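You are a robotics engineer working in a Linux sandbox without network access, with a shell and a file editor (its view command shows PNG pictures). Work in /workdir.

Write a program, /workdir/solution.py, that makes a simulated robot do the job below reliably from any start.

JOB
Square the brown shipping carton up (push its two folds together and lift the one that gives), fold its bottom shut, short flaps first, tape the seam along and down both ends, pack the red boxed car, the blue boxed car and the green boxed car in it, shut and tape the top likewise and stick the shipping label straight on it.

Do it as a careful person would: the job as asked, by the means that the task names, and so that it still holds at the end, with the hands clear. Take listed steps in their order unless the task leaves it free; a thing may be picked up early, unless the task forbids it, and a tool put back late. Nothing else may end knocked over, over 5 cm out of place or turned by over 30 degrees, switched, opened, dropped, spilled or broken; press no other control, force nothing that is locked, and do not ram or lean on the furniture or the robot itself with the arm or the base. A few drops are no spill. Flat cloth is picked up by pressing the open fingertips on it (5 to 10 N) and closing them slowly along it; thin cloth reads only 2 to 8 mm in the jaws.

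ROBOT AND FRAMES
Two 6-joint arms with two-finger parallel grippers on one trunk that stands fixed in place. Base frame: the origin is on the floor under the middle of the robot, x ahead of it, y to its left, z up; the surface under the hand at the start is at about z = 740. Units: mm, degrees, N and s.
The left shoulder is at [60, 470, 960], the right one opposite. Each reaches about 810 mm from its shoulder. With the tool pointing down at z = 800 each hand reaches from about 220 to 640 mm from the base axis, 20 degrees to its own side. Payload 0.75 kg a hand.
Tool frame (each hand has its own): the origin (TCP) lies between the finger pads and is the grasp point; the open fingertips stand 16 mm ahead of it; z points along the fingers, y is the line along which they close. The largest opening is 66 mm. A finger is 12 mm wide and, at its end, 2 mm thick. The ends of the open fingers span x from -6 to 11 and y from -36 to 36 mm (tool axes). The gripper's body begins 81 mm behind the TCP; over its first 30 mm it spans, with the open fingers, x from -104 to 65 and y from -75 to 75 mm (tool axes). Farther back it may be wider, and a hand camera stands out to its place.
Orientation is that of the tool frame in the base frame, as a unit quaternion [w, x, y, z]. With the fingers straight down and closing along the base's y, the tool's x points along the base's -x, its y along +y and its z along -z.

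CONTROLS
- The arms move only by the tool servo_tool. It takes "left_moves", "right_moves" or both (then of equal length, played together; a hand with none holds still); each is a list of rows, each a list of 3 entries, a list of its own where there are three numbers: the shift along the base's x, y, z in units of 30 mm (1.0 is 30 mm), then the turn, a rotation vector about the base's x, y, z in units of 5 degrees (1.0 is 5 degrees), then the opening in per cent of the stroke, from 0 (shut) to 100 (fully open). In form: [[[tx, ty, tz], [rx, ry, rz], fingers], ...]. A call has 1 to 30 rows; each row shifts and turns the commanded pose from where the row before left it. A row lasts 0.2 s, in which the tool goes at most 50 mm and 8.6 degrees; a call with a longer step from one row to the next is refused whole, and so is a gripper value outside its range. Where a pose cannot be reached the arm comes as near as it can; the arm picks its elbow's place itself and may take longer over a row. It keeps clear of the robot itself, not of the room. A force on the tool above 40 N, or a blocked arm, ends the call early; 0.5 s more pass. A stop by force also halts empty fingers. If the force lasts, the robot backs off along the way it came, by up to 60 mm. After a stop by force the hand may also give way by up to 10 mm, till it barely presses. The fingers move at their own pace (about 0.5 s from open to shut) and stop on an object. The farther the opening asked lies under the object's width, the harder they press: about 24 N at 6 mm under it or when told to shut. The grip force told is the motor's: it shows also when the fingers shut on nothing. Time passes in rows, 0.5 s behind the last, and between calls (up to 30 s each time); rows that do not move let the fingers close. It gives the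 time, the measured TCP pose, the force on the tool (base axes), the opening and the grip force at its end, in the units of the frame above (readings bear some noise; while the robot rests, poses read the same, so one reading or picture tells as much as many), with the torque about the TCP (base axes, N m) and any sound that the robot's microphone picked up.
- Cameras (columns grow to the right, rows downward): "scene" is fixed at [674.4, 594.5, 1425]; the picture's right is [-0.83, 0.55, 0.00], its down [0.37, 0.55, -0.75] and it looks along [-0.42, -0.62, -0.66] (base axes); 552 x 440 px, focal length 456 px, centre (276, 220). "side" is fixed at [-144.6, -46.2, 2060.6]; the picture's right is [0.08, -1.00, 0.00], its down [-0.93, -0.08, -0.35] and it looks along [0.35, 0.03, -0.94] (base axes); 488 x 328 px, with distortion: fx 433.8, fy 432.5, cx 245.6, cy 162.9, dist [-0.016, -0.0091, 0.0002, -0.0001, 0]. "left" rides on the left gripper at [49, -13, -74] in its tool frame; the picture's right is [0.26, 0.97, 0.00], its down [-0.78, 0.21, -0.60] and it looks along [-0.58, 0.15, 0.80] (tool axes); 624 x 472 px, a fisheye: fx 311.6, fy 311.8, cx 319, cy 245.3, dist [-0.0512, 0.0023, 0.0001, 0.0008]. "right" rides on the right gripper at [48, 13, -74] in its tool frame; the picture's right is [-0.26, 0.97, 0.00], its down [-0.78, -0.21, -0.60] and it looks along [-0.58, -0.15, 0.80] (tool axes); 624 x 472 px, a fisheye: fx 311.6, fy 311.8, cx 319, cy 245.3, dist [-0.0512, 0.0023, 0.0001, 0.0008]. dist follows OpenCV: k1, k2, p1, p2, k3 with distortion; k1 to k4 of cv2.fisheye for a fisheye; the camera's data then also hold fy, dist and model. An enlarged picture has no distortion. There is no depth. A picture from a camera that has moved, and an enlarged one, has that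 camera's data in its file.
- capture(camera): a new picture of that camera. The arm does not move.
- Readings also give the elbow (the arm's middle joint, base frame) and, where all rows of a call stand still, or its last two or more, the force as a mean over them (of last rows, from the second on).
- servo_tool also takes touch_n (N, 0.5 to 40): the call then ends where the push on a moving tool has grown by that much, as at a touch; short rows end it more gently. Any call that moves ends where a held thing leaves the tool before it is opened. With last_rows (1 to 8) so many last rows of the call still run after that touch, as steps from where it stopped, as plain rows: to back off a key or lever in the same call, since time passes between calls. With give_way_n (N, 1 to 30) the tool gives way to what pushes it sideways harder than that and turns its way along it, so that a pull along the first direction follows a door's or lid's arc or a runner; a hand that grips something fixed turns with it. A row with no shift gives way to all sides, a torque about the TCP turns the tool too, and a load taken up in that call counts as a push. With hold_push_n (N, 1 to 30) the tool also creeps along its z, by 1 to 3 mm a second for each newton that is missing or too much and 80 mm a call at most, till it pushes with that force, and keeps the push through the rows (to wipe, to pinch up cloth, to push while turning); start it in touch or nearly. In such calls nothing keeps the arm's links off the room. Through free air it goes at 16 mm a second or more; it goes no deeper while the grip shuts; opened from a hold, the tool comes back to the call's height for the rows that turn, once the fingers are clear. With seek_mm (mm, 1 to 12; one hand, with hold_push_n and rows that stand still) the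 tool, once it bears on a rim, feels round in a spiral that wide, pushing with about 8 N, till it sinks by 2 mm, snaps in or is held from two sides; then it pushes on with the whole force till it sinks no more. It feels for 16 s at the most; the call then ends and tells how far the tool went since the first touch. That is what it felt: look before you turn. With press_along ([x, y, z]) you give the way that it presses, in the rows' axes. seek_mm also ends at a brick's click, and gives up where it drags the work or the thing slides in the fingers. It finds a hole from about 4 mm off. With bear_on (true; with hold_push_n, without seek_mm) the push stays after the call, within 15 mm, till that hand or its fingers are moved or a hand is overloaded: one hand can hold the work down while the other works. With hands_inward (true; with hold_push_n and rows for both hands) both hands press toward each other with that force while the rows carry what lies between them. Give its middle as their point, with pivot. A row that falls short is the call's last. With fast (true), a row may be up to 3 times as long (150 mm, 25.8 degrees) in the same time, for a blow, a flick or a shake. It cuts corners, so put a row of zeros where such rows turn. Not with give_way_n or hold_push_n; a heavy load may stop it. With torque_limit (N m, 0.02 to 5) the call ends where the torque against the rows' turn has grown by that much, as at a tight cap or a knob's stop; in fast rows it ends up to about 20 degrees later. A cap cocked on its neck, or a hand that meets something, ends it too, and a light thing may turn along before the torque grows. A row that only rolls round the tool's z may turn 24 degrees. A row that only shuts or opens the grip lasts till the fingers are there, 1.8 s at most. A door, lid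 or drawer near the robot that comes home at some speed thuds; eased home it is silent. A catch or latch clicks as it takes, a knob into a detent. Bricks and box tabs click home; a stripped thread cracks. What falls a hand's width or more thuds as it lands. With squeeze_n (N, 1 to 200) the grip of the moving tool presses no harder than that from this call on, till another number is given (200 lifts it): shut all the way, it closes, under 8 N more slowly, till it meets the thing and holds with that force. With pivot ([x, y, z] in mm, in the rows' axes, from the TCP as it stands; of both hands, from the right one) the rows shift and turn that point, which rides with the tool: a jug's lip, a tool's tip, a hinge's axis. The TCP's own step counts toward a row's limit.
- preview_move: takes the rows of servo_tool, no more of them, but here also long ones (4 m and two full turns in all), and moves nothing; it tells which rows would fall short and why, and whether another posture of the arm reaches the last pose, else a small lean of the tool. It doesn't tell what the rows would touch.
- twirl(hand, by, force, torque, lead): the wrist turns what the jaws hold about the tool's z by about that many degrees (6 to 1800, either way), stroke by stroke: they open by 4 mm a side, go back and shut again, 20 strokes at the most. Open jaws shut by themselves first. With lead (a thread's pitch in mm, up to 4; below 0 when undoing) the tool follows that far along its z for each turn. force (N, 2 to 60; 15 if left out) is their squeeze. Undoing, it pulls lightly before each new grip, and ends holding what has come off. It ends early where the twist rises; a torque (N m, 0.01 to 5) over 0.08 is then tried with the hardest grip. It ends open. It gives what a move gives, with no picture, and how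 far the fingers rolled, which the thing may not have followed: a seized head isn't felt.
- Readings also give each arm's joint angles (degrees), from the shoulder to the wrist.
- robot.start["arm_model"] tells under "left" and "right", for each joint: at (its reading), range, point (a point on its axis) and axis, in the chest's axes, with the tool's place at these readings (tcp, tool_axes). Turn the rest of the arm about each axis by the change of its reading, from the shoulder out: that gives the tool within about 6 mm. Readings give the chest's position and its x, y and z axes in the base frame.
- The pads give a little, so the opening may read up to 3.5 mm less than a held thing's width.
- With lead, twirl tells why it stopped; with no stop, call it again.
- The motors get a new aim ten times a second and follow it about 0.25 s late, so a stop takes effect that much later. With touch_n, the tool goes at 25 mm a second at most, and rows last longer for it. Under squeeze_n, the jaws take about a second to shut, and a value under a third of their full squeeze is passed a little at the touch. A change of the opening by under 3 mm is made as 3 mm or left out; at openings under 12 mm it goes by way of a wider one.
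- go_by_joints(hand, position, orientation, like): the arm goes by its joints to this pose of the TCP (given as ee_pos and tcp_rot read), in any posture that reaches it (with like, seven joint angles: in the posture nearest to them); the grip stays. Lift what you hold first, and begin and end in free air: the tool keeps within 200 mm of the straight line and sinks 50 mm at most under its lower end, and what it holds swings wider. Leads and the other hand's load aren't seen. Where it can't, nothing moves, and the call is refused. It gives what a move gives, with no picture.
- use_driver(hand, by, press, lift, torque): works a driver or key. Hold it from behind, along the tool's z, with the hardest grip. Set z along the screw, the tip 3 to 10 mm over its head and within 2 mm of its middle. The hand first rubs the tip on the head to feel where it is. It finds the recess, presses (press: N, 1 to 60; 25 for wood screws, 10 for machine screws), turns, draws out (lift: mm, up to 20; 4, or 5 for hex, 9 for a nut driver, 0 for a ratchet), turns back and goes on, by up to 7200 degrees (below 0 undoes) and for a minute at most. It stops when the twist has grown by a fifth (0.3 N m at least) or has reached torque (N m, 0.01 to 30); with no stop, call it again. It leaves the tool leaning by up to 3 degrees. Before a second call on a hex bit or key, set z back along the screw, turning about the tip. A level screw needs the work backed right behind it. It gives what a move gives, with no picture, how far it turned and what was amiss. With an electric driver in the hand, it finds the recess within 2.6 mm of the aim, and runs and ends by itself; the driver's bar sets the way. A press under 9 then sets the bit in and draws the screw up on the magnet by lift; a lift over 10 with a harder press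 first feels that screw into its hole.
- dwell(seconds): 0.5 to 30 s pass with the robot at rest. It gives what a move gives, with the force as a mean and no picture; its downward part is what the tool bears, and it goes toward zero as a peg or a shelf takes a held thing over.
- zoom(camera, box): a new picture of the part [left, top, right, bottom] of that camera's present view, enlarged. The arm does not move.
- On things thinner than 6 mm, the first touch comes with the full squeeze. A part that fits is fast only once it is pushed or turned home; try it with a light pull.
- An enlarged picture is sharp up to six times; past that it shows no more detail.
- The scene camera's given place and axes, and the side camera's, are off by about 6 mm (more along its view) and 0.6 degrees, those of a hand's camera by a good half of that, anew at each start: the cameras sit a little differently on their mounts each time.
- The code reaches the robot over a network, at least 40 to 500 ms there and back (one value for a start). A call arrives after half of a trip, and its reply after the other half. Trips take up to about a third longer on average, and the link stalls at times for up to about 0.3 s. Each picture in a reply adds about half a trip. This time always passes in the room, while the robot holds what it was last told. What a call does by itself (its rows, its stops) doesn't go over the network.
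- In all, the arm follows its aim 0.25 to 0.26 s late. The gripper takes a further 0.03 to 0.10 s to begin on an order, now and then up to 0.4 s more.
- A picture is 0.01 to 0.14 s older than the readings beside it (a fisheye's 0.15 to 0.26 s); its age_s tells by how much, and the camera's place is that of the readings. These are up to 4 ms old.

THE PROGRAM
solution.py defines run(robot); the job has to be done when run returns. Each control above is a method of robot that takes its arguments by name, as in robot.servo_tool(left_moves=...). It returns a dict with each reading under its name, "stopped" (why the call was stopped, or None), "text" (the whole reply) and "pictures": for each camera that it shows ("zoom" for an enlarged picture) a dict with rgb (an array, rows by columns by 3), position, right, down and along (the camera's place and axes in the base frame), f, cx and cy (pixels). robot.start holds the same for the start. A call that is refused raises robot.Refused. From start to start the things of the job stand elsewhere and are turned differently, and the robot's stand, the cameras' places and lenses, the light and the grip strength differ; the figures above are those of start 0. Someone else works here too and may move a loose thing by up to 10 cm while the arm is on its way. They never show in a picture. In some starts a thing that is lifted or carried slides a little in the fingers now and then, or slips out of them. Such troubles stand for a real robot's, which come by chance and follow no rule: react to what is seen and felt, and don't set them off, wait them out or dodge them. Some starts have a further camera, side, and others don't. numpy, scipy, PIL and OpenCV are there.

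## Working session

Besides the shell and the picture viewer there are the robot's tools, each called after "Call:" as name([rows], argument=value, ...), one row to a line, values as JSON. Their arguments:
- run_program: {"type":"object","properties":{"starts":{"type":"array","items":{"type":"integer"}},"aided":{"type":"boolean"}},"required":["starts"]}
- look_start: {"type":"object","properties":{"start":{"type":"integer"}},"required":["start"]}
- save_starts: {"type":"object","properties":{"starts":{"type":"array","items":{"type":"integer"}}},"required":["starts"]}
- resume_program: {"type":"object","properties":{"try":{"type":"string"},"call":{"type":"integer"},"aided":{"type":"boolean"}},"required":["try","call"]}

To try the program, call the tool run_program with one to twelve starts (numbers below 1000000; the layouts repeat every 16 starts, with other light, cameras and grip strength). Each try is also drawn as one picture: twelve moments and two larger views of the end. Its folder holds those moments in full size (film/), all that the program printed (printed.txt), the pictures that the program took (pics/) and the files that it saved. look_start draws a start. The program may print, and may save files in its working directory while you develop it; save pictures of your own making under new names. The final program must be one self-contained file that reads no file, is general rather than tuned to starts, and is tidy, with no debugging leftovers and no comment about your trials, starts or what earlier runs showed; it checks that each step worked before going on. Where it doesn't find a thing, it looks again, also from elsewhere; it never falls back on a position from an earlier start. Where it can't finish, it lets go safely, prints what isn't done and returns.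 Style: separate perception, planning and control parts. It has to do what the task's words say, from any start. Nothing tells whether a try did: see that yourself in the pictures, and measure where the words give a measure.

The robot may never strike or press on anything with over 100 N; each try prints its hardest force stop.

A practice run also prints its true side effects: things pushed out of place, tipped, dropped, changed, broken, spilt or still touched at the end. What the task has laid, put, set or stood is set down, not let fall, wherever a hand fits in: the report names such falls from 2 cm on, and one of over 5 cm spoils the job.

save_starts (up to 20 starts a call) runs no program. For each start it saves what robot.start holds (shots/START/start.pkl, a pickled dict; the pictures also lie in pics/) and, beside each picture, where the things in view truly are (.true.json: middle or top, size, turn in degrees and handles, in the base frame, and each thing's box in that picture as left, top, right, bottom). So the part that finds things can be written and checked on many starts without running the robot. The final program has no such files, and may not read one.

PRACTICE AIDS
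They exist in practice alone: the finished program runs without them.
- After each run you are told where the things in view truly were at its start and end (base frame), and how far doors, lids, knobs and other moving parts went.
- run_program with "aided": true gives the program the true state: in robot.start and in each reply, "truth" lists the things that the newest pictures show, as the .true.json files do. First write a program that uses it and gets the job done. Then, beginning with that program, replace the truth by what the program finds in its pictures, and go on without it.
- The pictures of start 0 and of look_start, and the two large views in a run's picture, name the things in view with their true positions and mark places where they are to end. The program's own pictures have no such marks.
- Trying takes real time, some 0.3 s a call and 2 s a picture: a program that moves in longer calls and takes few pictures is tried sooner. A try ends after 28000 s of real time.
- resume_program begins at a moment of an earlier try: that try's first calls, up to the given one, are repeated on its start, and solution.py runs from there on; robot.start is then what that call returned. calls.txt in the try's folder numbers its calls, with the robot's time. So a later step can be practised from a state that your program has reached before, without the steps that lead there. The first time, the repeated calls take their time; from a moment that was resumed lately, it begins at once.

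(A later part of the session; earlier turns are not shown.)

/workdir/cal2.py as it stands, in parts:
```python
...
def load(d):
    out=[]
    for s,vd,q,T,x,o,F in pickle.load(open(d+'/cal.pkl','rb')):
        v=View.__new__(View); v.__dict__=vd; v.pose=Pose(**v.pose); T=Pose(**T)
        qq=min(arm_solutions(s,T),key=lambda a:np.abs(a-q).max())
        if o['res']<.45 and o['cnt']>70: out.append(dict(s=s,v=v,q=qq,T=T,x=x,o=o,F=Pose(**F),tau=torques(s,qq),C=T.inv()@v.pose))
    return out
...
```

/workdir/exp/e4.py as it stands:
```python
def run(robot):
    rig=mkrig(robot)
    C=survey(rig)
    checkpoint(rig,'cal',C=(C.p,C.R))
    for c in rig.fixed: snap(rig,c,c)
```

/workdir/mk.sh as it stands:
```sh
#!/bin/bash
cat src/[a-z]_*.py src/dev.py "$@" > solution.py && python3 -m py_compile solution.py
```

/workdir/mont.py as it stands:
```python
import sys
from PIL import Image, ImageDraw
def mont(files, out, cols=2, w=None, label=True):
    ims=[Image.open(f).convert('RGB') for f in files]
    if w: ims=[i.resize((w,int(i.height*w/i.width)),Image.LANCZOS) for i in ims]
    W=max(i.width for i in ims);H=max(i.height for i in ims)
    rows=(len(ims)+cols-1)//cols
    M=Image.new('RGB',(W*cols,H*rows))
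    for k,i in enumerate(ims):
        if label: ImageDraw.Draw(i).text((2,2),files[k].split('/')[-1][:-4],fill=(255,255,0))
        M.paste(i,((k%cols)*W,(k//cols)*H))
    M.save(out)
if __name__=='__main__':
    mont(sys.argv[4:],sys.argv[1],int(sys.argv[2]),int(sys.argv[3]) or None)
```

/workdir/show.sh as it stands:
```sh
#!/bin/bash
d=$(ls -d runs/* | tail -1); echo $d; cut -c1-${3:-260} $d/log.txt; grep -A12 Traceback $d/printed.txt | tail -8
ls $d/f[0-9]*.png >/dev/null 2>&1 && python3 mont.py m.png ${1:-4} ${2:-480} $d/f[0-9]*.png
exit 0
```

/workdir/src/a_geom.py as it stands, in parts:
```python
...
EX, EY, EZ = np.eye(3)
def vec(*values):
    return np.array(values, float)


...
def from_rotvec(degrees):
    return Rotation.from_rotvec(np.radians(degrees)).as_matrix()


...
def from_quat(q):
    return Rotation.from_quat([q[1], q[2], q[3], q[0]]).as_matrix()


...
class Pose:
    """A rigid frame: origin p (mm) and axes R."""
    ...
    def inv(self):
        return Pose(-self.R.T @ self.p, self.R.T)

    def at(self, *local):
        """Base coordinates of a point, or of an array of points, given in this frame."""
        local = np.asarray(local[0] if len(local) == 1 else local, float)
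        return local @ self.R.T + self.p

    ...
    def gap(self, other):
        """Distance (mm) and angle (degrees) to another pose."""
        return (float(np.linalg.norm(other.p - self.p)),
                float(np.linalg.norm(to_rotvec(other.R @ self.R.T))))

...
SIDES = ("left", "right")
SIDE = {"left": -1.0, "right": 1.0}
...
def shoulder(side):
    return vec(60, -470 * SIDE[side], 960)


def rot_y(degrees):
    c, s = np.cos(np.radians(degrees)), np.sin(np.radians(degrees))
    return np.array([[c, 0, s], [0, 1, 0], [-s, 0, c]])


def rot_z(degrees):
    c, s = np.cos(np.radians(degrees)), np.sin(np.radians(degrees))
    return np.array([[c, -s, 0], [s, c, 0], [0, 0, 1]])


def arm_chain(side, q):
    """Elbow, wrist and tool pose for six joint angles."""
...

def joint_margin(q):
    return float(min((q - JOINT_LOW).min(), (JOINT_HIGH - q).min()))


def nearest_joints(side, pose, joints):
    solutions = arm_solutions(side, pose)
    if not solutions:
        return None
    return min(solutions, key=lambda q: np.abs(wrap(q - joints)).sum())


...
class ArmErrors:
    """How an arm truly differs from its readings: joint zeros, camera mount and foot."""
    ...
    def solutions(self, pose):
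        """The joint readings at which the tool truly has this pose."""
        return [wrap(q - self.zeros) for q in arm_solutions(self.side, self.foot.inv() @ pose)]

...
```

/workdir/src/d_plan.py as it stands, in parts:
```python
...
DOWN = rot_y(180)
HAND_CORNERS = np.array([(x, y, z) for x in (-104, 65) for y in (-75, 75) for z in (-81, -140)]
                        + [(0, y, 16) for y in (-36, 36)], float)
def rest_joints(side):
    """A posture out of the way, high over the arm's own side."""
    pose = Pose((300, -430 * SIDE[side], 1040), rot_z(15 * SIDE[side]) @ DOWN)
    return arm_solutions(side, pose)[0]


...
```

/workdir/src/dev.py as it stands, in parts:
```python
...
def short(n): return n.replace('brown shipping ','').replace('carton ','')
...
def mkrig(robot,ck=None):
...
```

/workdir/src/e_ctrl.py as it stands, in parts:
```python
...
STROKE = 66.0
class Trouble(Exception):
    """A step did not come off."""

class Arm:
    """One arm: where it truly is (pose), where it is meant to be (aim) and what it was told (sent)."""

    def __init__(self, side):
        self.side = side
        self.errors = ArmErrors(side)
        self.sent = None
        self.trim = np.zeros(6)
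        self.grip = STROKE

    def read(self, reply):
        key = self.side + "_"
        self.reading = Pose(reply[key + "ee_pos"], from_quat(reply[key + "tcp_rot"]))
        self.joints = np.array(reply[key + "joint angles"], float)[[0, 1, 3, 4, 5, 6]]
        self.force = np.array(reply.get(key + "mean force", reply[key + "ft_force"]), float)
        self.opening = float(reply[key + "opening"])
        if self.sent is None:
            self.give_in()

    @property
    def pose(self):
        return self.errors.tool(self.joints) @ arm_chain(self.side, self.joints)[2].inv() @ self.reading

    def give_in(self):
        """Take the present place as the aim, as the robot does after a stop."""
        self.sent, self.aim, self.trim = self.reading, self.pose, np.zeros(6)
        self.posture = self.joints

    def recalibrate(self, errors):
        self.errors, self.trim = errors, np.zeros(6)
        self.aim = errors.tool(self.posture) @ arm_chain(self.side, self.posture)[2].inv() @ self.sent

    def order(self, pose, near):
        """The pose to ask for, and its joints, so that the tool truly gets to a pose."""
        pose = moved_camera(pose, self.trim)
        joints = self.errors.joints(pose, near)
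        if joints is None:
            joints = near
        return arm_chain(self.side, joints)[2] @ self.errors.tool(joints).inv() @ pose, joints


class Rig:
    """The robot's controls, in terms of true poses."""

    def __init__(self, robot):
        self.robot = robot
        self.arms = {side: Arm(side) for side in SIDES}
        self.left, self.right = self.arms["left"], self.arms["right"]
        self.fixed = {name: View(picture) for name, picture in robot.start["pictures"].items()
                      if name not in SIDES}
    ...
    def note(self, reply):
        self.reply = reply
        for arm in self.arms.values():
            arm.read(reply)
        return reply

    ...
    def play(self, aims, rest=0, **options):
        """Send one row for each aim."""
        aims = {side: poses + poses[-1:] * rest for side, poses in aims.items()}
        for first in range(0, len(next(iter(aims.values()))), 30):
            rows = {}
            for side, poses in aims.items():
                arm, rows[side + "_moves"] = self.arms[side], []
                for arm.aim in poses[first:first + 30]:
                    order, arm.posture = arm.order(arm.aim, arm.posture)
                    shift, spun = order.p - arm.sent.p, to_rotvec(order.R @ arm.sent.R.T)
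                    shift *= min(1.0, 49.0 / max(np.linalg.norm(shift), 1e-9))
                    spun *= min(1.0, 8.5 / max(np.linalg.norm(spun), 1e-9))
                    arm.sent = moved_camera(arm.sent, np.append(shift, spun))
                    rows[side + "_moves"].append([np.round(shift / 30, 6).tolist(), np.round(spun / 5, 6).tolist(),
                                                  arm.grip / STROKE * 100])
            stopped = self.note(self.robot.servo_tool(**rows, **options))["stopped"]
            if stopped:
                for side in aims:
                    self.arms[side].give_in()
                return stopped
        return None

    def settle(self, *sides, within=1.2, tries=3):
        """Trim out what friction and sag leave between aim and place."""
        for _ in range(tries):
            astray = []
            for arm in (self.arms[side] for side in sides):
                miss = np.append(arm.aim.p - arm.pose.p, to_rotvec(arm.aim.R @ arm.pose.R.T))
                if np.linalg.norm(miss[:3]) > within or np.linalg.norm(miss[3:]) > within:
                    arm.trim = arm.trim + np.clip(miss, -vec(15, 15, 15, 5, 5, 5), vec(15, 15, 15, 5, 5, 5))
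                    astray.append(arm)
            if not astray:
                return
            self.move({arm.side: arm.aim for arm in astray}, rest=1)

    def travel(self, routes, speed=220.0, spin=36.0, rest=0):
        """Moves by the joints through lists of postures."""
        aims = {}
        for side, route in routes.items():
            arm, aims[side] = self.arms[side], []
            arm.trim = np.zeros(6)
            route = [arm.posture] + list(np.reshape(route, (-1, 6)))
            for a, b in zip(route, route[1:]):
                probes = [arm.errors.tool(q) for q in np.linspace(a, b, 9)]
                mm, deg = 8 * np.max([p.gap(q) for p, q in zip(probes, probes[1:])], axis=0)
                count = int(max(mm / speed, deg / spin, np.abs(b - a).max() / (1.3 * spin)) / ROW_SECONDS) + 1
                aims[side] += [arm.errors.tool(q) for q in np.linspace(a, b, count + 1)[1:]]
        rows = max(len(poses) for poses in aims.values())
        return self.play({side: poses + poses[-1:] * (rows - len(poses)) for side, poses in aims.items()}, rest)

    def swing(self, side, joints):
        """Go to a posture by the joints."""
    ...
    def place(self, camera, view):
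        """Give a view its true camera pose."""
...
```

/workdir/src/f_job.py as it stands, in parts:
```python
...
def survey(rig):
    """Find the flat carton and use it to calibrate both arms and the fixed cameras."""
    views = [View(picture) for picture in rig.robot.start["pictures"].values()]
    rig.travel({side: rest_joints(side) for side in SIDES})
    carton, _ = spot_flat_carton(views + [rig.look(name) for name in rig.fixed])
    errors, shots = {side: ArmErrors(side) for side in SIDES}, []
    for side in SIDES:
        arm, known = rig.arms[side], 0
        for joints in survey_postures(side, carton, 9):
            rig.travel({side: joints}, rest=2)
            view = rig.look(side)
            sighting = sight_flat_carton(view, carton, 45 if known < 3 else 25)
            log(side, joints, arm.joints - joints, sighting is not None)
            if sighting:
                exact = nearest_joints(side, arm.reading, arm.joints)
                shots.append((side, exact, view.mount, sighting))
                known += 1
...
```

Call:
resume_program(try="007_start4", call=47, aided=true)

```text
start 4: the program ran to its end; ended at 151 s after 32 calls; force stops 0; side effects: none; picture: runs/011_start4/film.png
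truly, at the start (base frame, mm): brown shipping carton middle [396.0, 104.0, 742.0], turned -105.0 degrees; red boxed car middle [308.0, 383.0, 761.0], turned -74.0 degrees; brown shipping carton inside top [351.0, 116.0, 816.0], turned -105.0 degrees; blue boxed car middle [395.0, 399.0, 761.0], turned -92.0 degrees; green boxed car middle [531.0, 328.0, 761.0], turned -60.0 degrees; shipping label middle [584.0, -281.0, 815.0], turned -66.0 degrees; brown shipping carton back bottom flap middle [271.0, -12.0, 751.0], turned to 0.0 degrees (shut 90.0, open 0.0); brown shipping carton back wall middle [358.0, -36.0, 751.0], turned to 178.0 degrees (shut 90.0, open 0.0); brown shipping carton front bottom flap middle [309.0, 127.0, 742.0], turned to 0.0 degrees (shut 90.0, open 0.0); brown shipping carton back top flap middle [445.0, -60.0, 751.0], turned to 0.0 degrees (shut 90.0, open 0.0); brown shipping carton left bottom flap middle [321.0, 153.0, 748.0], turned to 0.0 degrees (shut 90.0, open 0.0); brown shipping carton left wall middle [404.0, 130.0, 748.0], turned to 2.0 degrees (shut 90.0, open 0.0); brown shipping carton front top flap middle [483.0, 80.0, 742.0], turned to 0.0 degrees (shut 90.0, open 0.0); brown shipping carton left top flap middle [487.0, 107.0, 748.0], turned to 0.0 degrees (shut 90.0, open 0.0); red tape gun middle [405.0, -314.0, 769.0], turned -72.0 degrees; label feeder middle [608.0, -270.0, 777.0], turned -66.0 degrees
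truly, at the end (base frame, mm): brown shipping carton middle [399.0, 116.0, 742.0], turned -105.0 degrees; red boxed car middle [308.0, 383.0, 761.0], turned -74.0 degrees; brown shipping carton inside top [354.0, 128.0, 816.0], turned -105.0 degrees; blue boxed car middle [395.0, 399.0, 761.0], turned -92.0 degrees; green boxed car middle [531.0, 328.0, 761.0], turned -60.0 degrees; shipping label middle [584.0, -281.0, 815.0], turned -66.0 degrees; brown shipping carton left wall middle [407.0, 143.0, 748.0], turned to 2.0 degrees (shut 90.0, open 0.0); brown shipping carton left top flap middle [490.0, 120.0, 748.0], turned to 0.0 degrees (shut 90.0, open 0.0); brown shipping carton left bottom flap middle [323.0, 165.0, 748.0], turned to 0.0 degrees (shut 90.0, open 0.0); brown shipping carton front top flap middle [486.0, 93.0, 742.0], turned to 0.0 degrees (shut 90.0, open 0.0); brown shipping carton back wall middle [362.0, -24.0, 751.0], turned to 178.0 degrees (shut 90.0, open 0.0); brown shipping carton front bottom flap middle [312.0, 139.0, 742.0], turned to 0.0 degrees (shut 90.0, open 0.0); brown shipping carton back top flap middle [449.0, -47.0, 751.0], turned to 0.0 degrees (shut 90.0, open 0.0); brown shipping carton back bottom flap middle [275.0, -1.0, 751.0], turned to 0.0 degrees (shut 90.0, open 0.0); red tape gun middle [405.0, -314.0, 769.0], turned -72.0 degrees; label feeder middle [608.0, -270.0, 777.0], turned -66.0 degrees
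truly, parts that move: brown shipping carton back bottom flap turns from 90 (shut) to 0 (open) degrees: 0 at the start, 0 to 0 on the way, 0 at the end; brown shipping carton back wall turns from 90 (shut) to 0 (open) degrees: 178 at the start, 178 to 178 on the way, 178 at the end; brown shipping carton front bottom flap turns from 90 (shut) to 0 (open) degrees: 0 at the start, 0 to 0 on the way, 0 at the end; brown shipping carton back top flap turns from 90 (shut) to 0 (open) degrees: 0 at the start, 0 to 0 on the way, 0 at the end; brown shipping carton left bottom flap turns from 90 (shut) to 0 (open) degrees: 0 at the start, 0 to 0 on the way, 0 at the end; brown shipping carton left wall turns from 90 (shut) to 0 (open) degrees: 2 at the start, 2 to 2 on the way, 2 at the end; brown shipping carton front top flap turns from 90 (shut) to 0 (open) degrees: 0 at the start, 0 to 0 on the way, 0 at the end; brown shipping carton left top flap turns from 90 (shut) to 0 (open) degrees: 0 at the start, 0 to 0 on the way, 0 at the end
```

```bash
cd /workdir; ./show.sh 5 360 | sed 's/red tape.*//;s/inside.*//'
```

```text
runs/011_start4
goto left [  13.3   27.3  101.9   55.8   65.9 -122.4]
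goto right [ 50.7  18.3 102.6  -0.1  53.7  66.9]
above #52 |l p[429.9 226.5 767.6] e[ 1.1 0.1 -0.4][-0.1 -0. -0.1] F[-6 2 4] o66.1|r p[ 328.9 -146.3 765.9] e[ 0.8 -0.3 -1. ][-0.2 0.2 -0.1] F[-6 -7 1] o0.0  
down #53 |l p[430.5 226.8 760. ] e[1.7 0.5 2.9][-0.2 -0. -0.4] F[-10 4 13] o65.5|r p[ 329.7 -144.2 759.1] e[1.7 1.8 3.2][-0. -0.1 -0. ] F[-4 -5 8] o0.0  
in #54 |l p[433.9 223.9 759.8] e[ 9.1 12. 1.7][-0.3 0. 0.9] F[-8 10 13] o65.1|r p[ 334.8 -137.4 758.8] e[ 2.2 -7.7 1.8][-0.6 0.5 -1. ] F[-10 -14 14] o0.0  
     bbf=0 btf=0 bw=178 fbf=0 ftf=0 lbf=0 ltf=0 lw=2 rbf=0 rw=2 carton[397, 107, 742] y-105 t0 
5 #57 |r p[ 336.2 -132.4 760.4] e[ 3.2 -4. -0.3][-0.1 0. -0.6] F[-6 -6 2] o0.0  
     bbf=0 btf=0 bw=178 fbf=0 ftf=0 lbf=0 ltf=0 lw=2 rbf=0 carton[398, 111, 742] y-105 t0 
12 #59 |r p[ 336.5 -129.2 765.2] e[ 2.2 -5.4 -7.4][-0.6 0.6 -0.5] F[-3 -4 -3] o0.0  
     bbf=0 btf=0 bw=178 fbf=0 ftf=0 lbf=0 ltf=0 lw=2 rbf=0 carton[398, 112, 742] y-105 t0 
25 #61 |r p[ 338.8 -115.6 780.3] e[ 0.7 -5.7 -13.2][-1. 0.9 -0.3] F[-1 -1 -6] o0.0  
     bbf=0 btf=0 bw=178 fbf=0 ftf=0 lbf=0 ltf=0 lw=2 rbf=0 carton[399, 116, 742] y-105 t0 
45 #64 |r p[348.6 -87.6 820.6] e[ 3. -4.7 -14.7][-1. 1.1 -0. ] F[ 0 0 -6] o0.0  
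     bbf=0 btf=0 bw=178 fbf=0 ftf=0 lbf=0 ltf=0 lw=2 rbf=0 carton[399, 116, 742] y-105 t0 
65 #66 |r p[361.7 -44.7 862. ] e[ 5.1 -1. -3.1][ 0.1 0.2 -0.5] F[ -9 -12 -1] o0.0  
     bbf=0 btf=0 bw=178 fbf=0 ftf=0 lbf=0 ltf=0 lw=2 rbf=0 carton[399, 116, 742] y-105 t0 
80 #69 |r p[371.2 -10.7 875. ] e[ 5. -1.5 -2.2][ 0.1 0.3 -0.1] F[ -9 -15 0] o0.0  
     bbf=0 btf=0 bw=178 fbf=0 ftf=0 lbf=0 ltf=0 lw=2 rbf=0 carton[399, 116, 742] y-105 t0 
90 #71 |r p[379.1 14.9 876.9] e[ 6.1 -0.2 -3. ][-0. 0.3 -0.5] F[-11 -18 -1] o0.0  
     bbf=0 btf=0 bw=178 fbf=0 ftf=0 lbf=0 ltf=0 lw=2 rbf=0 carton[399, 116, 742] y-105 t0 
CHECKPOINT sq call 74 clock 143.5
     bbf=0 btf=0 bw=178 fbf=0 ftf=0 lbf=0 ltf=0 lw=2 rbf=0 carton[399, 116, 742] y-105 t0 
     bbf=0 btf=0 bw=178 fbf=0 ftf=0 lbf=0 ltf=0 lw=2 rbf=0 carton[399, 116, 742] y-105 t0 
```

View /workdir/m.png

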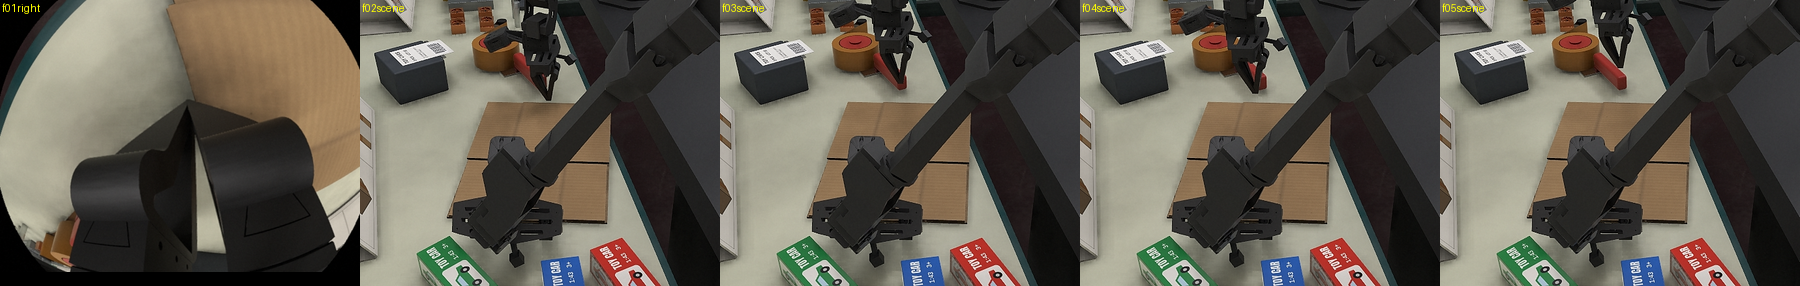

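```bash
cd /workdir; cat > exp/e7.py <<'E'
def run(robot):
    rig=mkrig(robot,'007_start4/ck_cal'); rng=np.random.default_rng(0); D=[]
    def rec():
        D.append({s:dict(cmd=a.posture.copy(),q=nearest_joints(s,a.reading,a.joints),F=a.force,M=np.array(rig.reply[s+'_moment'])) for s,a in rig.arms.items()})
    for big in range(14):
        T={}
        for s in SIDES:
            while True:
                P=Pose((rng.uniform(250,500),-SIDE[s]*rng.uniform(170,400),rng.uniform(900,1020)),from_rotvec(rng.normal(0,1,3)*vec(22,22,50))@DOWN)
                sol=rig.arms[s].errors.solutions(P)
                if sol and joint_margin(sol[0])>15 and sol[0][4]>25 and abs(sol[0][3])<80 and sol[0][2]>35 and P.at(HAND_CORNERS)[:,2].min()>860 and P.at(HAND_CORNERS)[:,0].max()<570: T[s]=sol[0]; break
        rig.travel(T,rest=1); rec()
        for k in range(7):
            step=rng.choice([.5,1.5,4])
            rig.travel({s:rig.arms[s].posture+rng.normal(0,step,6)*vec(.6,.6,.6,1,1,1) for s in SIDES},speed=rng.choice([30,100]),rest=1); rec()
        if big%4==0: rig.note(rig.robot.dwell(seconds=3)); rec()
    pickle.dump(D,open('fr.pkl','wb'))
E
./mk.sh exp/e7.py
```

```text
(no output)
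```

Call:
resume_program(try="007_start4", call=47)

```text
start 4: the program ran to its end; ended at 323 s after 117 calls; force stops 0; side effects: none; picture: runs/012_start4/film.png
truly, at the start (base frame, mm): brown shipping carton middle [396.0, 104.0, 742.0], turned -105.0 degrees; red boxed car middle [308.0, 383.0, 761.0], turned -74.0 degrees; brown shipping carton inside top [351.0, 116.0, 816.0], turned -105.0 degrees; blue boxed car middle [395.0, 399.0, 761.0], turned -92.0 degrees; green boxed car middle [531.0, 328.0, 761.0], turned -60.0 degrees; shipping label middle [584.0, -281.0, 815.0], turned -66.0 degrees; brown shipping carton back bottom flap middle [271.0, -12.0, 751.0], turned to 0.0 degrees (shut 90.0, open 0.0); brown shipping carton back wall middle [358.0, -36.0, 751.0], turned to 178.0 degrees (shut 90.0, open 0.0); brown shipping carton front bottom flap middle [309.0, 127.0, 742.0], turned to 0.0 degrees (shut 90.0, open 0.0); brown shipping carton back top flap middle [445.0, -60.0, 751.0], turned to 0.0 degrees (shut 90.0, open 0.0); brown shipping carton left bottom flap middle [321.0, 153.0, 748.0], turned to 0.0 degrees (shut 90.0, open 0.0); brown shipping carton left wall middle [404.0, 130.0, 748.0], turned to 2.0 degrees (shut 90.0, open 0.0); brown shipping carton front top flap middle [483.0, 80.0, 742.0], turned to 0.0 degrees (shut 90.0, open 0.0); brown shipping carton left top flap middle [487.0, 107.0, 748.0], turned to 0.0 degrees (shut 90.0, open 0.0); red tape gun middle [405.0, -314.0, 769.0], turned -72.0 degrees; label feeder middle [608.0, -270.0, 777.0], turned -66.0 degrees
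truly, at the end (base frame, mm): brown shipping carton middle [396.0, 104.0, 742.0], turned -105.0 degrees; red boxed car middle [308.0, 383.0, 761.0], turned -74.0 degrees; brown shipping carton inside top [351.0, 116.0, 816.0], turned -105.0 degrees; blue boxed car middle [395.0, 399.0, 761.0], turned -92.0 degrees; green boxed car middle [531.0, 328.0, 761.0], turned -60.0 degrees; shipping label middle [584.0, -281.0, 815.0], turned -66.0 degrees; red tape gun middle [405.0, -314.0, 769.0], turned -72.0 degrees; brown shipping carton right wall middle [351.0, -63.0, 744.0], turned to 2.0 degrees (shut 90.0, open 0.0); brown shipping carton right top flap middle [434.0, -86.0, 744.0], turned to -0.0 degrees (shut 90.0, open 0.0); brown shipping carton back wall middle [358.0, -36.0, 751.0], turned to 178.0 degrees (shut 90.0, open 0.0); brown shipping carton back top flap middle [445.0, -60.0, 751.0], turned to 0.0 degrees (shut 90.0, open 0.0); brown shipping carton right bottom flap middle [268.0, -40.0, 744.0], turned to -0.0 degrees (shut 90.0, open 0.0); brown shipping carton back bottom flap middle [271.0, -12.0, 751.0], turned to 0.0 degrees (shut 90.0, open 0.0); brown shipping carton left bottom flap middle [321.0, 153.0, 748.0], turned to 0.0 degrees (shut 90.0, open 0.0); label feeder middle [608.0, -270.0, 777.0], turned -66.0 degrees; brown shipping carton front bottom flap middle [309.0, 127.0, 742.0], turned to 0.0 degrees (shut 90.0, open 0.0)
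truly, parts that move: brown shipping carton back bottom flap turns from 90 (shut) to 0 (open) degrees: 0 at the start, 0 to 0 on the way, 0 at the end; brown shipping carton back wall turns from 90 (shut) to 0 (open) degrees: 178 at the start, 178 to 178 on the way, 178 at the end; brown shipping carton front bottom flap turns from 90 (shut) to 0 (open) degrees: 0 at the start, 0 to 0 on the way, 0 at the end; brown shipping carton back top flap turns from 90 (shut) to 0 (open) degrees: 0 at the start, 0 to 0 on the way, 0 at the end; brown shipping carton left bottom flap turns from 90 (shut) to 0 (open) degrees: 0 at the start, 0 to 0 on the way, 0 at the end; brown shipping carton left wall turns from 90 (shut) to 0 (open) degrees: 2 at the start, 2 to 2 on the way, 2 at the end; brown shipping carton front top flap turns from 90 (shut) to 0 (open) degrees: 0 at the start, 0 to 0 on the way, 0 at the end; brown shipping carton left top flap turns from 90 (shut) to 0 (open) degrees: 0 at the start, 0 to 0 on the way, 0 at the end
```

```bash
cd /workdir; cat > fr.py <<'E'
from tl import *
np.set_printoptions(precision=2)
def axes(side,q):
    s=SIDE[side]; e,w,T=arm_chain(side,q); S=shoulder(side)
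    base=rot_z(s*q[0]); fore=base@rot_y(q[1]+q[2]); r4=fore@rot_z(s*q[3])
    return [EZ*s,base[:,1],base[:,1],fore[:,2]*s,r4[:,1],T.z*s],[S,S,e,w,w,w],T,e,w
def grav(side,q):
    ax,o,T,e,w=axes(side,q); S=o[0]
    ms=[(0.8,S+.7*(e-S),1),(0.75,e+.6*(w-e),2),(0.75,T.at(-8,0,-115),5)]
    return np.array([sum(m*np.cross(p-o[j],-9.81*EZ)@ax[j]/1000 for m,p,k in ms if k>=j) for j in range(6)])
D=pickle.load(open(sys.argv[1],'rb'))
im=np.full((2*250,6*320,3),255,np.uint8)
for r,s in enumerate(SIDES):
    E=np.array([d[s]['cmd']-d[s]['q'] for d in D]); Q=np.array([d[s]['q'] for d in D]); V=np.diff(Q,axis=0,prepend=Q[:1]); G=np.array([grav(s,q) for q in Q])
    tau=[]
    for d in D:
        ax,o,T,_,_=axes(s,d[s]['q']); tau.append([ (np.cross(T.p-o[j],d[s]['F'])/1000+d[s]['M'])@ax[j] for j in range(6)])
    tau=np.array(tau)
    for j in range(6):
        k=np.linalg.lstsq(np.c_[E[:,j],G[:,j],np.ones(len(E))],-tau[:,j],rcond=None)[0]
        m=np.abs(V[:,j])>.4; sg=np.sign(V[m,j]); A=np.c_[sg,sg*np.abs(G[m,j]),G[m,j],np.ones(m.sum())]; c=np.linalg.lstsq(A,E[m,j],rcond=None)[0]
        print(s,j,'K(Nm/deg),g,c',k.round(3),'dead,load,sag,c',c,'res',np.std(A@c-E[m,j]).round(2),'meanG',np.abs(G[:,j]).mean().round(2))
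        for v,e in zip(V[:,j],E[:,j]): cv2.circle(im,(int(j*320+160+np.clip(v,-7,7)*21),int(r*250+125-e*50)),2,(0,0,200),-1)
        cv2.line(im,(j*320,r*250+125),(j*320+310,r*250+125),(0,0,0)); cv2.line(im,(j*320+160,r*250),(j*320+160,r*250+245),(0,0,0)); cv2.line(im,(j*320,r*250+75),(j*320+310,r*250+75),(200,200,200))
Image.fromarray(im).resize((1440,375)).save('m.png')
E
python3 fr.py $(ls -d runs/* | tail -1)/fr.pkl
```

```text
left 0 K(Nm/deg),g,c [ 0.32  0.   -0.03] dead,load,sag,c [0.07 0.   0.   0.02] res 0.3 meanG 0.0
left 1 K(Nm/deg),g,c [ 0.81  0.13 -0.76] dead,load,sag,c [ 0.5   0.   -0.24  0.94] res 0.46 meanG 5.54
left 2 K(Nm/deg),g,c [ 0.6  -0.38  1.12] dead,load,sag,c [0.25 0.04 0.   0.03] res 0.63 meanG 3.15
left 3 K(Nm/deg),g,c [ 0.05 -0.07 -0.01] dead,load,sag,c [0.17 1.12 0.55 0.23] res 0.56 meanG 0.15
left 4 K(Nm/deg),g,c [0.48 0.04 0.23] dead,load,sag,c [-0.12  1.11  1.45 -0.14] res 0.55 meanG 0.17
left 5 K(Nm/deg),g,c [ 0.   -0.52 -0.  ] dead,load,sag,c [ 0.08  6.71 15.94 -0.16] res 0.52 meanG 0.01
right 0 K(Nm/deg),g,c [ 0.09  0.   -0.09] dead,load,sag,c [0.12 0.   0.   0.14] res 0.4 meanG 0.0
right 1 K(Nm/deg),g,c [ 0.8   0.27 -1.72] dead,load,sag,c [ 0.28  0.1  -0.53  2.59] res 0.43 meanG 4.99
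right 2 K(Nm/deg),g,c [ 1.32 -1.03  1.92] dead,load,sag,c [ 0.6  -0.08  0.23  0.2 ] res 0.55 meanG 3.29
right 3 K(Nm/deg),g,c [-0.   -0.21  0.02] dead,load,sag,c [ 0.35 -0.54 -1.67 -0.99] res 0.94 meanG 0.16
right 4 K(Nm/deg),g,c [ 0.12 -0.27  0.15] dead,load,sag,c [ 0.18 -0.39 -1.5  -1.18] res 0.71 meanG 0.08
right 5 K(Nm/deg),g,c [-0.   -0.35  0.  ] dead,load,sag,c [  0.14  -5.37 -47.12   0.42] res 0.99 meanG 0.01
```

View /workdir/m.png

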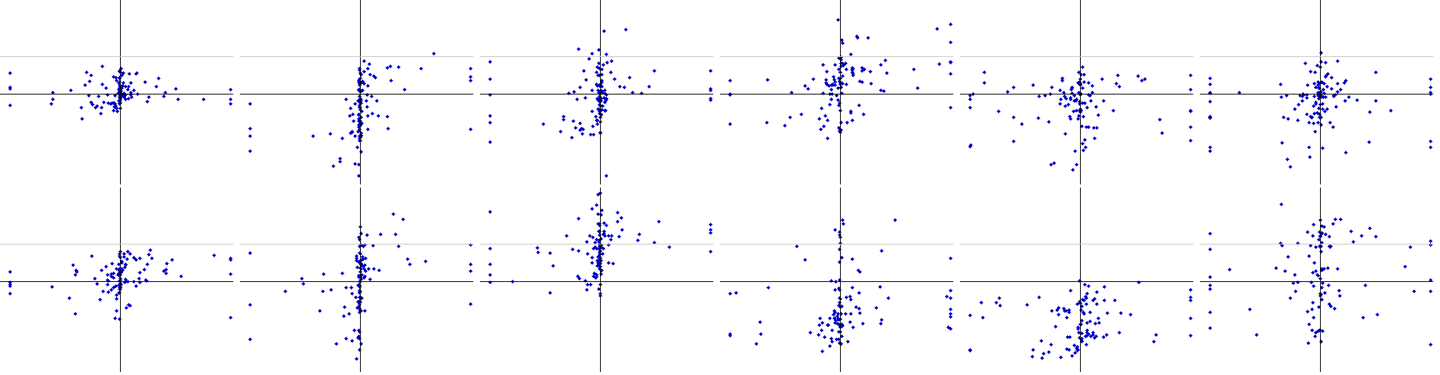

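```bash
cd /workdir; cat > fr2.py <<'E'
exec(open('fr.py').read().split("D=pickle")[0])
D=pickle.load(open(sys.argv[1],'rb'))
im=np.full((4*250,6*320,3),255,np.uint8)
for r,s in enumerate(SIDES):
    Q=np.array([d[s]['q'] for d in D]); V=np.diff(Q,axis=0,prepend=Q[:1]); G=np.array([grav(s,q) for q in Q])
    tau=[]
    for d in D:
        ax,o,T,_,_=axes(s,d[s]['q']); tau.append([ (np.cross(T.p-o[j],d[s]['F'])/1000+d[s]['M'])@ax[j] for j in range(6)])
    tau=np.array(tau); P=[arm_chain(s,d[s]['cmd'])[2] for d in D]
    def err(x): return np.array([nearest_joints(s,Pose(p.p+x[:3],p.R@from_rotvec(x[3:6])),q)-q for p,q in zip(P,Q)])
    def res(x): return (err(x)+tau*x[6:12]+G*np.r_[0,x[12:14],0,x[14],0]).ravel()
    f=least_squares(res,np.r_[np.zeros(6),np.ones(6),0,0,0],loss='soft_l1',f_scale=.2); x=f.x; E=err(x)
    print(s,'off',x[:6],'deg/Nm',x[6:12],'g',x[12:],'res',f.fun.reshape(-1,6).std(0))
    for j in range(6):
        for v,e,t in zip(V[:,j],E[:,j],tau[:,j]):
            cv2.circle(im,(int(j*320+160+np.clip(v,-7,7)*21),int(r*250+125-e*50)),3,(0,0,200),-1)
            cv2.circle(im,(int(j*320+160-t/np.abs(tau[:,j]).max()*150),int(500+r*250+125-e*50)),3,(200,0,0),-1)
        for o in (0,500): cv2.line(im,(j*320,o+r*250+125),(j*320+310,o+r*250+125),(0,0,0)); cv2.line(im,(j*320+160,o+r*250),(j*320+160,o+r*250+245),(0,0,0)); cv2.line(im,(j*320,o+r*250+75),(j*320+310,o+r*250+75),(200,200,200))
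    print(np.abs(tau).max(0))
Image.fromarray(im).resize((1152,600),Image.LANCZOS).save('m.png')
E
python3 fr2.py $(ls -d runs/* | tail -1)/fr.pkl
```

```text
left off [ 1.76 -0.12  4.35  0.33 -0.86 -0.02] deg/Nm [0.14 0.42 0.15 0.26 0.02 2.32] g [0.09 0.21 0.6 ] res [0.16 0.41 0.22 0.23 0.23 0.22]
[1.18 2.44 3.19 0.54 2.59 0.09]
right off [ 1.7   3.33 10.6  -1.18 -0.64 -0.06] deg/Nm [ 0.1   0.32  0.17  0.37  0.01 -0.16] g [0.09 0.19 0.6 ] res [0.19 0.39 0.28 0.25 0.23 0.23]
[1.3  2.66 3.73 0.63 2.55 0.1 ]
```

View /workdir/m.png

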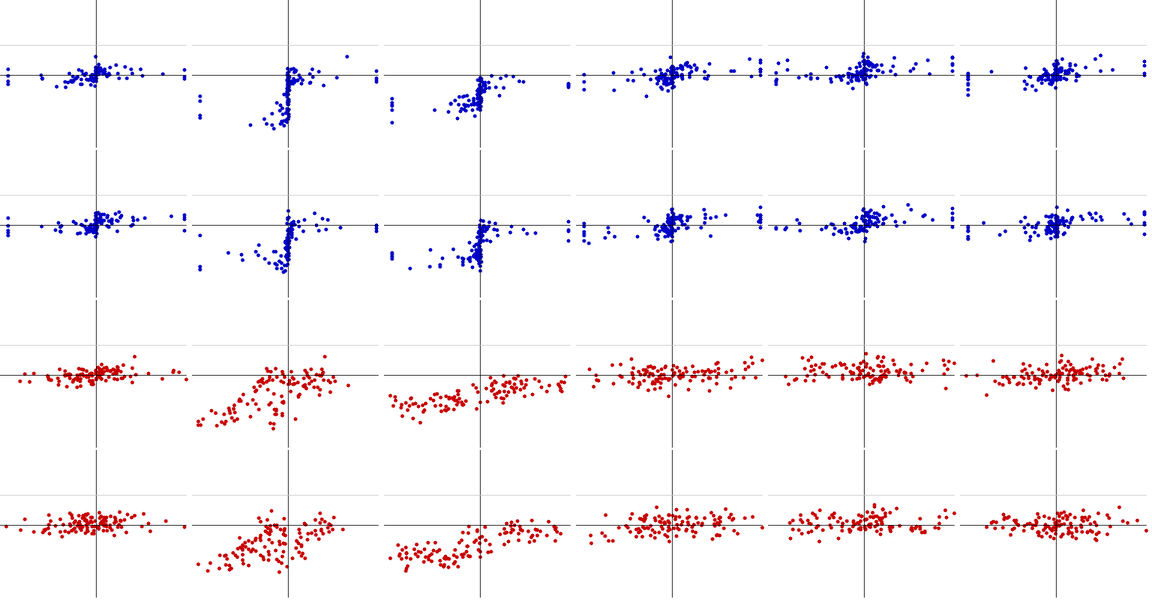

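```bash
cd /workdir; cat > fr3.py <<'E'
exec(open('fr.py').read().split("D=pickle")[0])
np.set_printoptions(precision=3)
D=pickle.load(open(sys.argv[1],'rb'))
for r,s in enumerate(SIDES):
    Q=np.array([d[s]['q'] for d in D]); G=np.array([grav(s,q) for q in Q]); P=[arm_chain(s,d[s]['cmd'])[2] for d in D]
    def res(x):
        C=np.array([nearest_joints(s,Pose(p.p+x[:3],p.R@from_rotvec(x[3:6])),q) for p,q in zip(P,Q)])
        a=np.r_[0,x[6:8],x[8],x[8],0]; b=x[9:15]; c=np.r_[0,x[15:17],0,0,0]
        mid=C+a*G; w=b+c*np.abs(G)
        return np.r_[(np.clip(Q[:-1],(mid-w)[1:],(mid+w)[1:])-Q[1:]).ravel(),x[15:17]*.5]
    f=least_squares(res,np.r_[0,0,5,0,0,0,.15,.2,0,.1,.7,.4,.1,.1,.1,0,0],loss='soft_l1',f_scale=.1); x=f.x
    R=f.fun[:-2].reshape(-1,6)
    print(s,'off',x[:6],'sag',x[6:9],'dead',x[9:15],'load',x[15:],'\n res',R.std(0),np.median(np.abs(R),0),'G range',G.min(0)[1:3],G.max(0)[1:3])
    print(R[7::8,1].round(1),R[:12,0].round(2))
E
python3 fr3.py $(ls -d runs/* | tail -1)/fr.pkl
```

```text
left off [ 1.52  -0.14   4.286  0.35  -0.852  0.001] sag [0.132 0.191 0.621] dead [0.135 0.288 0.266 0.154 0.176 0.152] load [0.062 0.022] 
 res [0.12  0.114 0.159 0.126 0.169 0.175] [0.066 0.059 0.098 0.08  0.097 0.11 ] G range [3.138 1.93 ] [7.385 3.65 ]
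[ 0.1 -0.1  0.1 -0.1 -0.1 -0.   0.  -0.  -0.1  0.  -0.   0.2  0.  -0.1] [ 0.01 -0.02  0.08  0.04  0.04 -0.02 -0.14 -0.01 -0.16 -0.1  -0.1  -0.07]
right off [ 1.195  2.874 10.656 -1.188 -0.66  -0.056] sag [0.154 0.142 0.54 ] dead [0.178 0.304 0.484 0.197 0.176 0.18 ] load [ 0.061 -0.008] 
 res [0.124 0.131 0.162 0.144 0.156 0.187] [0.065 0.068 0.081 0.091 0.103 0.115] G range [3.033 2.662] [6.301 3.726]
[ 0.1  0.1  0.1  0.1  0.2  0.  -0.   0.   0.  -0.1 -0.   0.2 -0.   0. ] [-0.2   0.03 -0.04 -0.01 -0.02  0.01  0.22 -0.   -0.08 -0.13  0.06  0.28]
```

```bash
cd /workdir; python3 - <<'E'
s=open('/workdir/src/a_geom.py').read()
s=s.replace('''def joint_margin(q)''','''def gravity_torques(side, q, load=None):
    """What gravity puts on each joint (N m); a load is (kg, its centre in the tool's frame)."""
    elbow, wrist, tool = arm_chain(side, q)
    s, root = SIDE[side], shoulder(side)
    base = rot_z(s * q[0])
    fore = base @ rot_y(q[1] + q[2])
    axes = [s * EZ, base[:, 1], base[:, 1], s * fore[:, 2], fore @ rot_z(s * q[3])[:, 1], s * tool.z]
    pivots = [root, root, elbow, wrist, wrist, wrist]
    masses = [(0.8, root + 0.7 * (elbow - root), 1), (0.75, elbow + 0.6 * (wrist - elbow), 2),
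              (0.75, tool.at(-8, 0, -115), 5)] + ([(load[0], tool.at(load[1]), 5)] if load else [])
    return np.array([sum(kg * 0.00981 * np.cross(EZ, centre - pivots[j]) @ axes[j]
                         for kg, centre, last in masses if last >= j) for j in range(6)])


def joint_margin(q)''')
open('/workdir/src/a_geom.py','w').write(s)
s=open('/workdir/src/e_ctrl.py').read()
a=s.index('class Arm:'); b=s.index('class Rig:')
s=s[:a]+'''class Arm:
    """One arm: where it truly is (pose), where it is meant to be (aim) and what it was told (sent).

    Its joints sag under gravity and stick within a dead band, so orders lead the aim by both."""

    GIVE = vec(0.13, 0.143, 0.167, 0.58, 0.58, 0.58)
    STICK = vec(0.14, 0.28, 0.26, 0.15, 0.15, 0.15)
    STICK_UNDER_LOAD = vec(0, 0.06, 0.03, 0.1, 0.1, 0.1)

    def __init__(self, side):
        self.side = side
        self.errors = ArmErrors(side)
        self.sent = None
        self.load = None
        self.grip = STROKE

    def read(self, reply):
        key = self.side + "_"
        self.reading = Pose(reply[key + "ee_pos"], from_quat(reply[key + "tcp_rot"]))
        self.joints = np.array(reply[key + "joint angles"], float)[[0, 1, 3, 4, 5, 6]]
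        self.force = np.array(reply.get(key + "mean force", reply[key + "ft_force"]), float)
        self.opening = float(reply[key + "opening"])
        if self.sent is None:
            self.give_in()

    @property
    def pose(self):
        return self.errors.tool(self.joints) @ arm_chain(self.side, self.joints)[2].inv() @ self.reading

    def give_in(self):
        """Take the present place as the aim, as the robot does after a stop."""
        self.sent, self.aim, self.posture = self.reading, self.pose, self.joints
        self.lean, self.trim = np.zeros(6), np.zeros(6)

    def recalibrate(self, errors):
        self.errors, self.aim = errors, errors.tool(self.posture)

    def order(self, aim):
        """Take on a new aim; returns the pose to ask for."""
        joints = self.errors.joints(aim, self.posture)
        if joints is None:
            raise Trouble(f"the {self.side} arm cannot reach {aim.p.round()}")
        self.lean = np.clip(self.lean + (joints - self.posture) / 0.1, -1, 1)
        self.aim, self.posture = aim, joints
        torques = gravity_torques(self.side, joints, self.load)
        lead = self.lean * (self.STICK + self.STICK_UNDER_LOAD * np.abs(torques)) - self.GIVE * torques
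        return arm_chain(self.side, joints + lead + self.trim)[2]

    def correct(self):
        """Lead each joint further toward its aim by what it now falls short."""
        miss = np.clip(self.posture - self.errors.joints(self.pose, self.posture), -2, 2)
        astray = np.abs(miss) > 0.08
        self.trim = self.trim + np.where(astray & (self.lean * np.sign(miss) > 0.5), miss, 0)
        self.lean = np.where(astray, np.sign(miss), self.lean)


'''+s[b:]
s=s.replace('''                for arm.aim in poses[first:first + 30]:
                    order, arm.posture = arm.order(arm.aim, arm.posture)
''','''                for aim in poses[first:first + 30]:
                    order = arm.order(aim)
''')
a=s.index('    def settle'); b=s.index('    def travel')
s=s[:a]+'''    def settle(self, *sides, within=1.5, tries=3):
        """Trim out what is left between aim and place."""
        for _ in range(tries):
            astray = [arm for arm in map(self.arms.get, sides) if max(arm.aim.gap(arm.pose)) > within]
            if not astray:
                return
            for arm in astray:
                arm.correct()
            self.play({arm.side: [arm.aim] for arm in astray}, rest=1)

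'''+s[b:]
s=s.replace("speed=220.0, spin=36.0","speed=200.0, spin=34.0")
open('/workdir/src/e_ctrl.py','w').write(s)
s=open('/workdir/src/f_job.py').read()
s=s.replace('''    rig.travel({side: rest_joints(side) for side in SIDES})
''','''    for side in SIDES:
        rig.swing(side, rest_joints(side))
''')
open('/workdir/src/f_job.py','w').write(s)
E
grep -n "trim" src/e_ctrl.py | head -20; ./mk.sh exp/e4.py
```

```text
45:        self.lean, self.trim = np.zeros(6), np.zeros(6)
59:        return arm_chain(self.side, joints + lead + self.trim)[2]
65:        self.trim = self.trim + np.where(astray & (self.lean * np.sign(miss) > 0.5), miss, 0)
144:            arm.trim = np.zeros(6)
```

Call:
run_program(starts=[4], aided=true)

```text
start 4: the program ran to its end; ended at 120 s after 50 calls; force stops 0; side effects: none; picture: runs/013_start4/film.png
truly, at the start (base frame, mm): brown shipping carton middle [396.0, 104.0, 742.0], turned -105.0 degrees; red boxed car middle [308.0, 383.0, 761.0], turned -74.0 degrees; brown shipping carton inside top [351.0, 116.0, 816.0], turned -105.0 degrees; blue boxed car middle [395.0, 399.0, 761.0], turned -92.0 degrees; green boxed car middle [531.0, 328.0, 761.0], turned -60.0 degrees; shipping label middle [584.0, -281.0, 815.0], turned -66.0 degrees; brown shipping carton back bottom flap middle [271.0, -12.0, 751.0], turned to 0.0 degrees (shut 90.0, open 0.0); brown shipping carton back wall middle [358.0, -36.0, 751.0], turned to 178.0 degrees (shut 90.0, open 0.0); brown shipping carton front bottom flap middle [309.0, 127.0, 742.0], turned to 0.0 degrees (shut 90.0, open 0.0); brown shipping carton back top flap middle [445.0, -60.0, 751.0], turned to 0.0 degrees (shut 90.0, open 0.0); brown shipping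 carton left bottom flap middle [321.0, 153.0, 748.0], turned to 0.0 degrees (shut 90.0, open 0.0); brown shipping carton left wall middle [404.0, 130.0, 748.0], turned to 2.0 degrees (shut 90.0, open 0.0); brown shipping carton front top flap middle [483.0, 80.0, 742.0], turned to 0.0 degrees (shut 90.0, open 0.0); brown shipping carton left top flap middle [487.0, 107.0, 748.0], turned to 0.0 degrees (shut 90.0, open 0.0); red tape gun middle [405.0, -314.0, 769.0], turned -72.0 degrees; label feeder middle [608.0, -270.0, 777.0], turned -66.0 degrees
truly, at the end (base frame, mm): brown shipping carton middle [396.0, 104.0, 742.0], turned -105.0 degrees; red boxed car middle [308.0, 383.0, 761.0], turned -74.0 degrees; brown shipping carton inside top [351.0, 116.0, 816.0], turned -105.0 degrees; blue boxed car middle [395.0, 399.0, 761.0], turned -92.0 degrees; green boxed car middle [531.0, 328.0, 761.0], turned -60.0 degrees; shipping label middle [584.0, -281.0, 815.0], turned -66.0 degrees; guide pillar middle [355.0, -545.0, 775.0], turned -90.0 degrees; red tape gun middle [405.0, -314.0, 769.0], turned -72.0 degrees; guide pillar middle [355.0, -605.0, 775.0], turned -90.0 degrees; cavity insert middle [435.0, -550.0, 753.0], turned 86.0 degrees; cavity insert middle [435.0, -625.0, 753.0], turned -90.0 degrees; cavity insert middle [510.0, -550.0, 753.0], turned -87.0 degrees; clamp bar middle [330.0, -705.0, 746.0], turned -3.0 degrees; brown shipping carton left bottom flap middle [321.0, 153.0, 748.0], turned to 0.0 degrees (shut 90.0, open 0.0); cavity insert middle [510.0, -625.0, 753.0], turned 94.0 degrees; brown shipping carton front bottom flap middle [309.0, 127.0, 742.0], turned to 0.0 degrees (shut 90.0, open 0.0)
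truly, parts that move: brown shipping carton back bottom flap turns from 90 (shut) to 0 (open) degrees: 0 at the start, 0 to 0 on the way, 0 at the end; brown shipping carton back wall turns from 90 (shut) to 0 (open) degrees: 178 at the start, 178 to 178 on the way, 178 at the end; brown shipping carton front bottom flap turns from 90 (shut) to 0 (open) degrees: 0 at the start, 0 to 0 on the way, 0 at the end; brown shipping carton back top flap turns from 90 (shut) to 0 (open) degrees: 0 at the start, 0 to 0 on the way, 0 at the end; brown shipping carton left bottom flap turns from 90 (shut) to 0 (open) degrees: 0 at the start, 0 to 0 on the way, 0 at the end; brown shipping carton left wall turns from 90 (shut) to 0 (open) degrees: 2 at the start, 2 to 2 on the way, 2 at the end; brown shipping carton front top flap turns from 90 (shut) to 0 (open) degrees: 0 at the start, 0 to 0 on the way, 0 at the end; brown shipping carton left top flap turns from 90 (shut) to 0 (open) degrees: 0 at the start, 0 to 0 on the way, 0 at the end
```

```bash
cd /workdir; ./show.sh | sed 's/\[[^]]*\] \[/[/'
```

```text
runs/013_start4
left [-0.1  0.4 -0.5  0.2  0.1 -0.4] True
left [ 0.  -0.1  0.1 -0.2 -0.1 -0. ] True
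left [ 0.3 -0.   0.   0.1 -0.1 -0.2] True
left [ 0.1  0.2 -0.5  0.3  0.5 -0.5] True
left [ 0.3 -0.1 -0.2 -1.  -0.   1.2] True
left [-0.   0.   0.1 -0.2  0.   0.4] True
left [ 0.1 -0.   0.2  0.   0.1  0.3] True
left [-0.   0.2 -0.   0.   0.  -0. ] True
left [-0.1  0.1 -0.1  0.2 -0.2 -0.1] True
right [ 0.2 -0.3  0.6 -0.2 -0.5 -0. ] True
right [ 0.4  0.1 -0.1 -0.1  0.   0. ] True
right [-0.2  0.2 -0.4  0.2  0.3 -0.2] True
right [ 0.2  0.1 -0.5  0.2  0.2 -0.3] True
right [-0.  -0.1 -0.2 -0.1  0.1  0.2] True
right [-0.2 -0.  -0.2 -0.7  0.3  0.7] True
right [-0.1  0.1 -0.1  0.   0.2 -0.3] True
right [ 0.2 -0.1 -0.   0.1 -0.3 -0.1] True
right [-0.  -0.1 -0.2 -0.3  0.1  0.2] True
[394.  102.3 740. ] -105.62966553847225 [array([ 0.6, -0.1,  0.5, -1.3,  0.1,  0.2, -4.5,  2.1, -6.1, -0.2, -0.1, -0. , -0.4,  0.8,  1.9, -0. , -0.2]), array([-0.9, -0.3, -0.2,  1.9,  2.
scene (6.880329518049492, 0.4818525560422644)
side (2.7979528049382254, 0.3780936532106457)
CHECKPOINT cal call 48 clock 119.5
```

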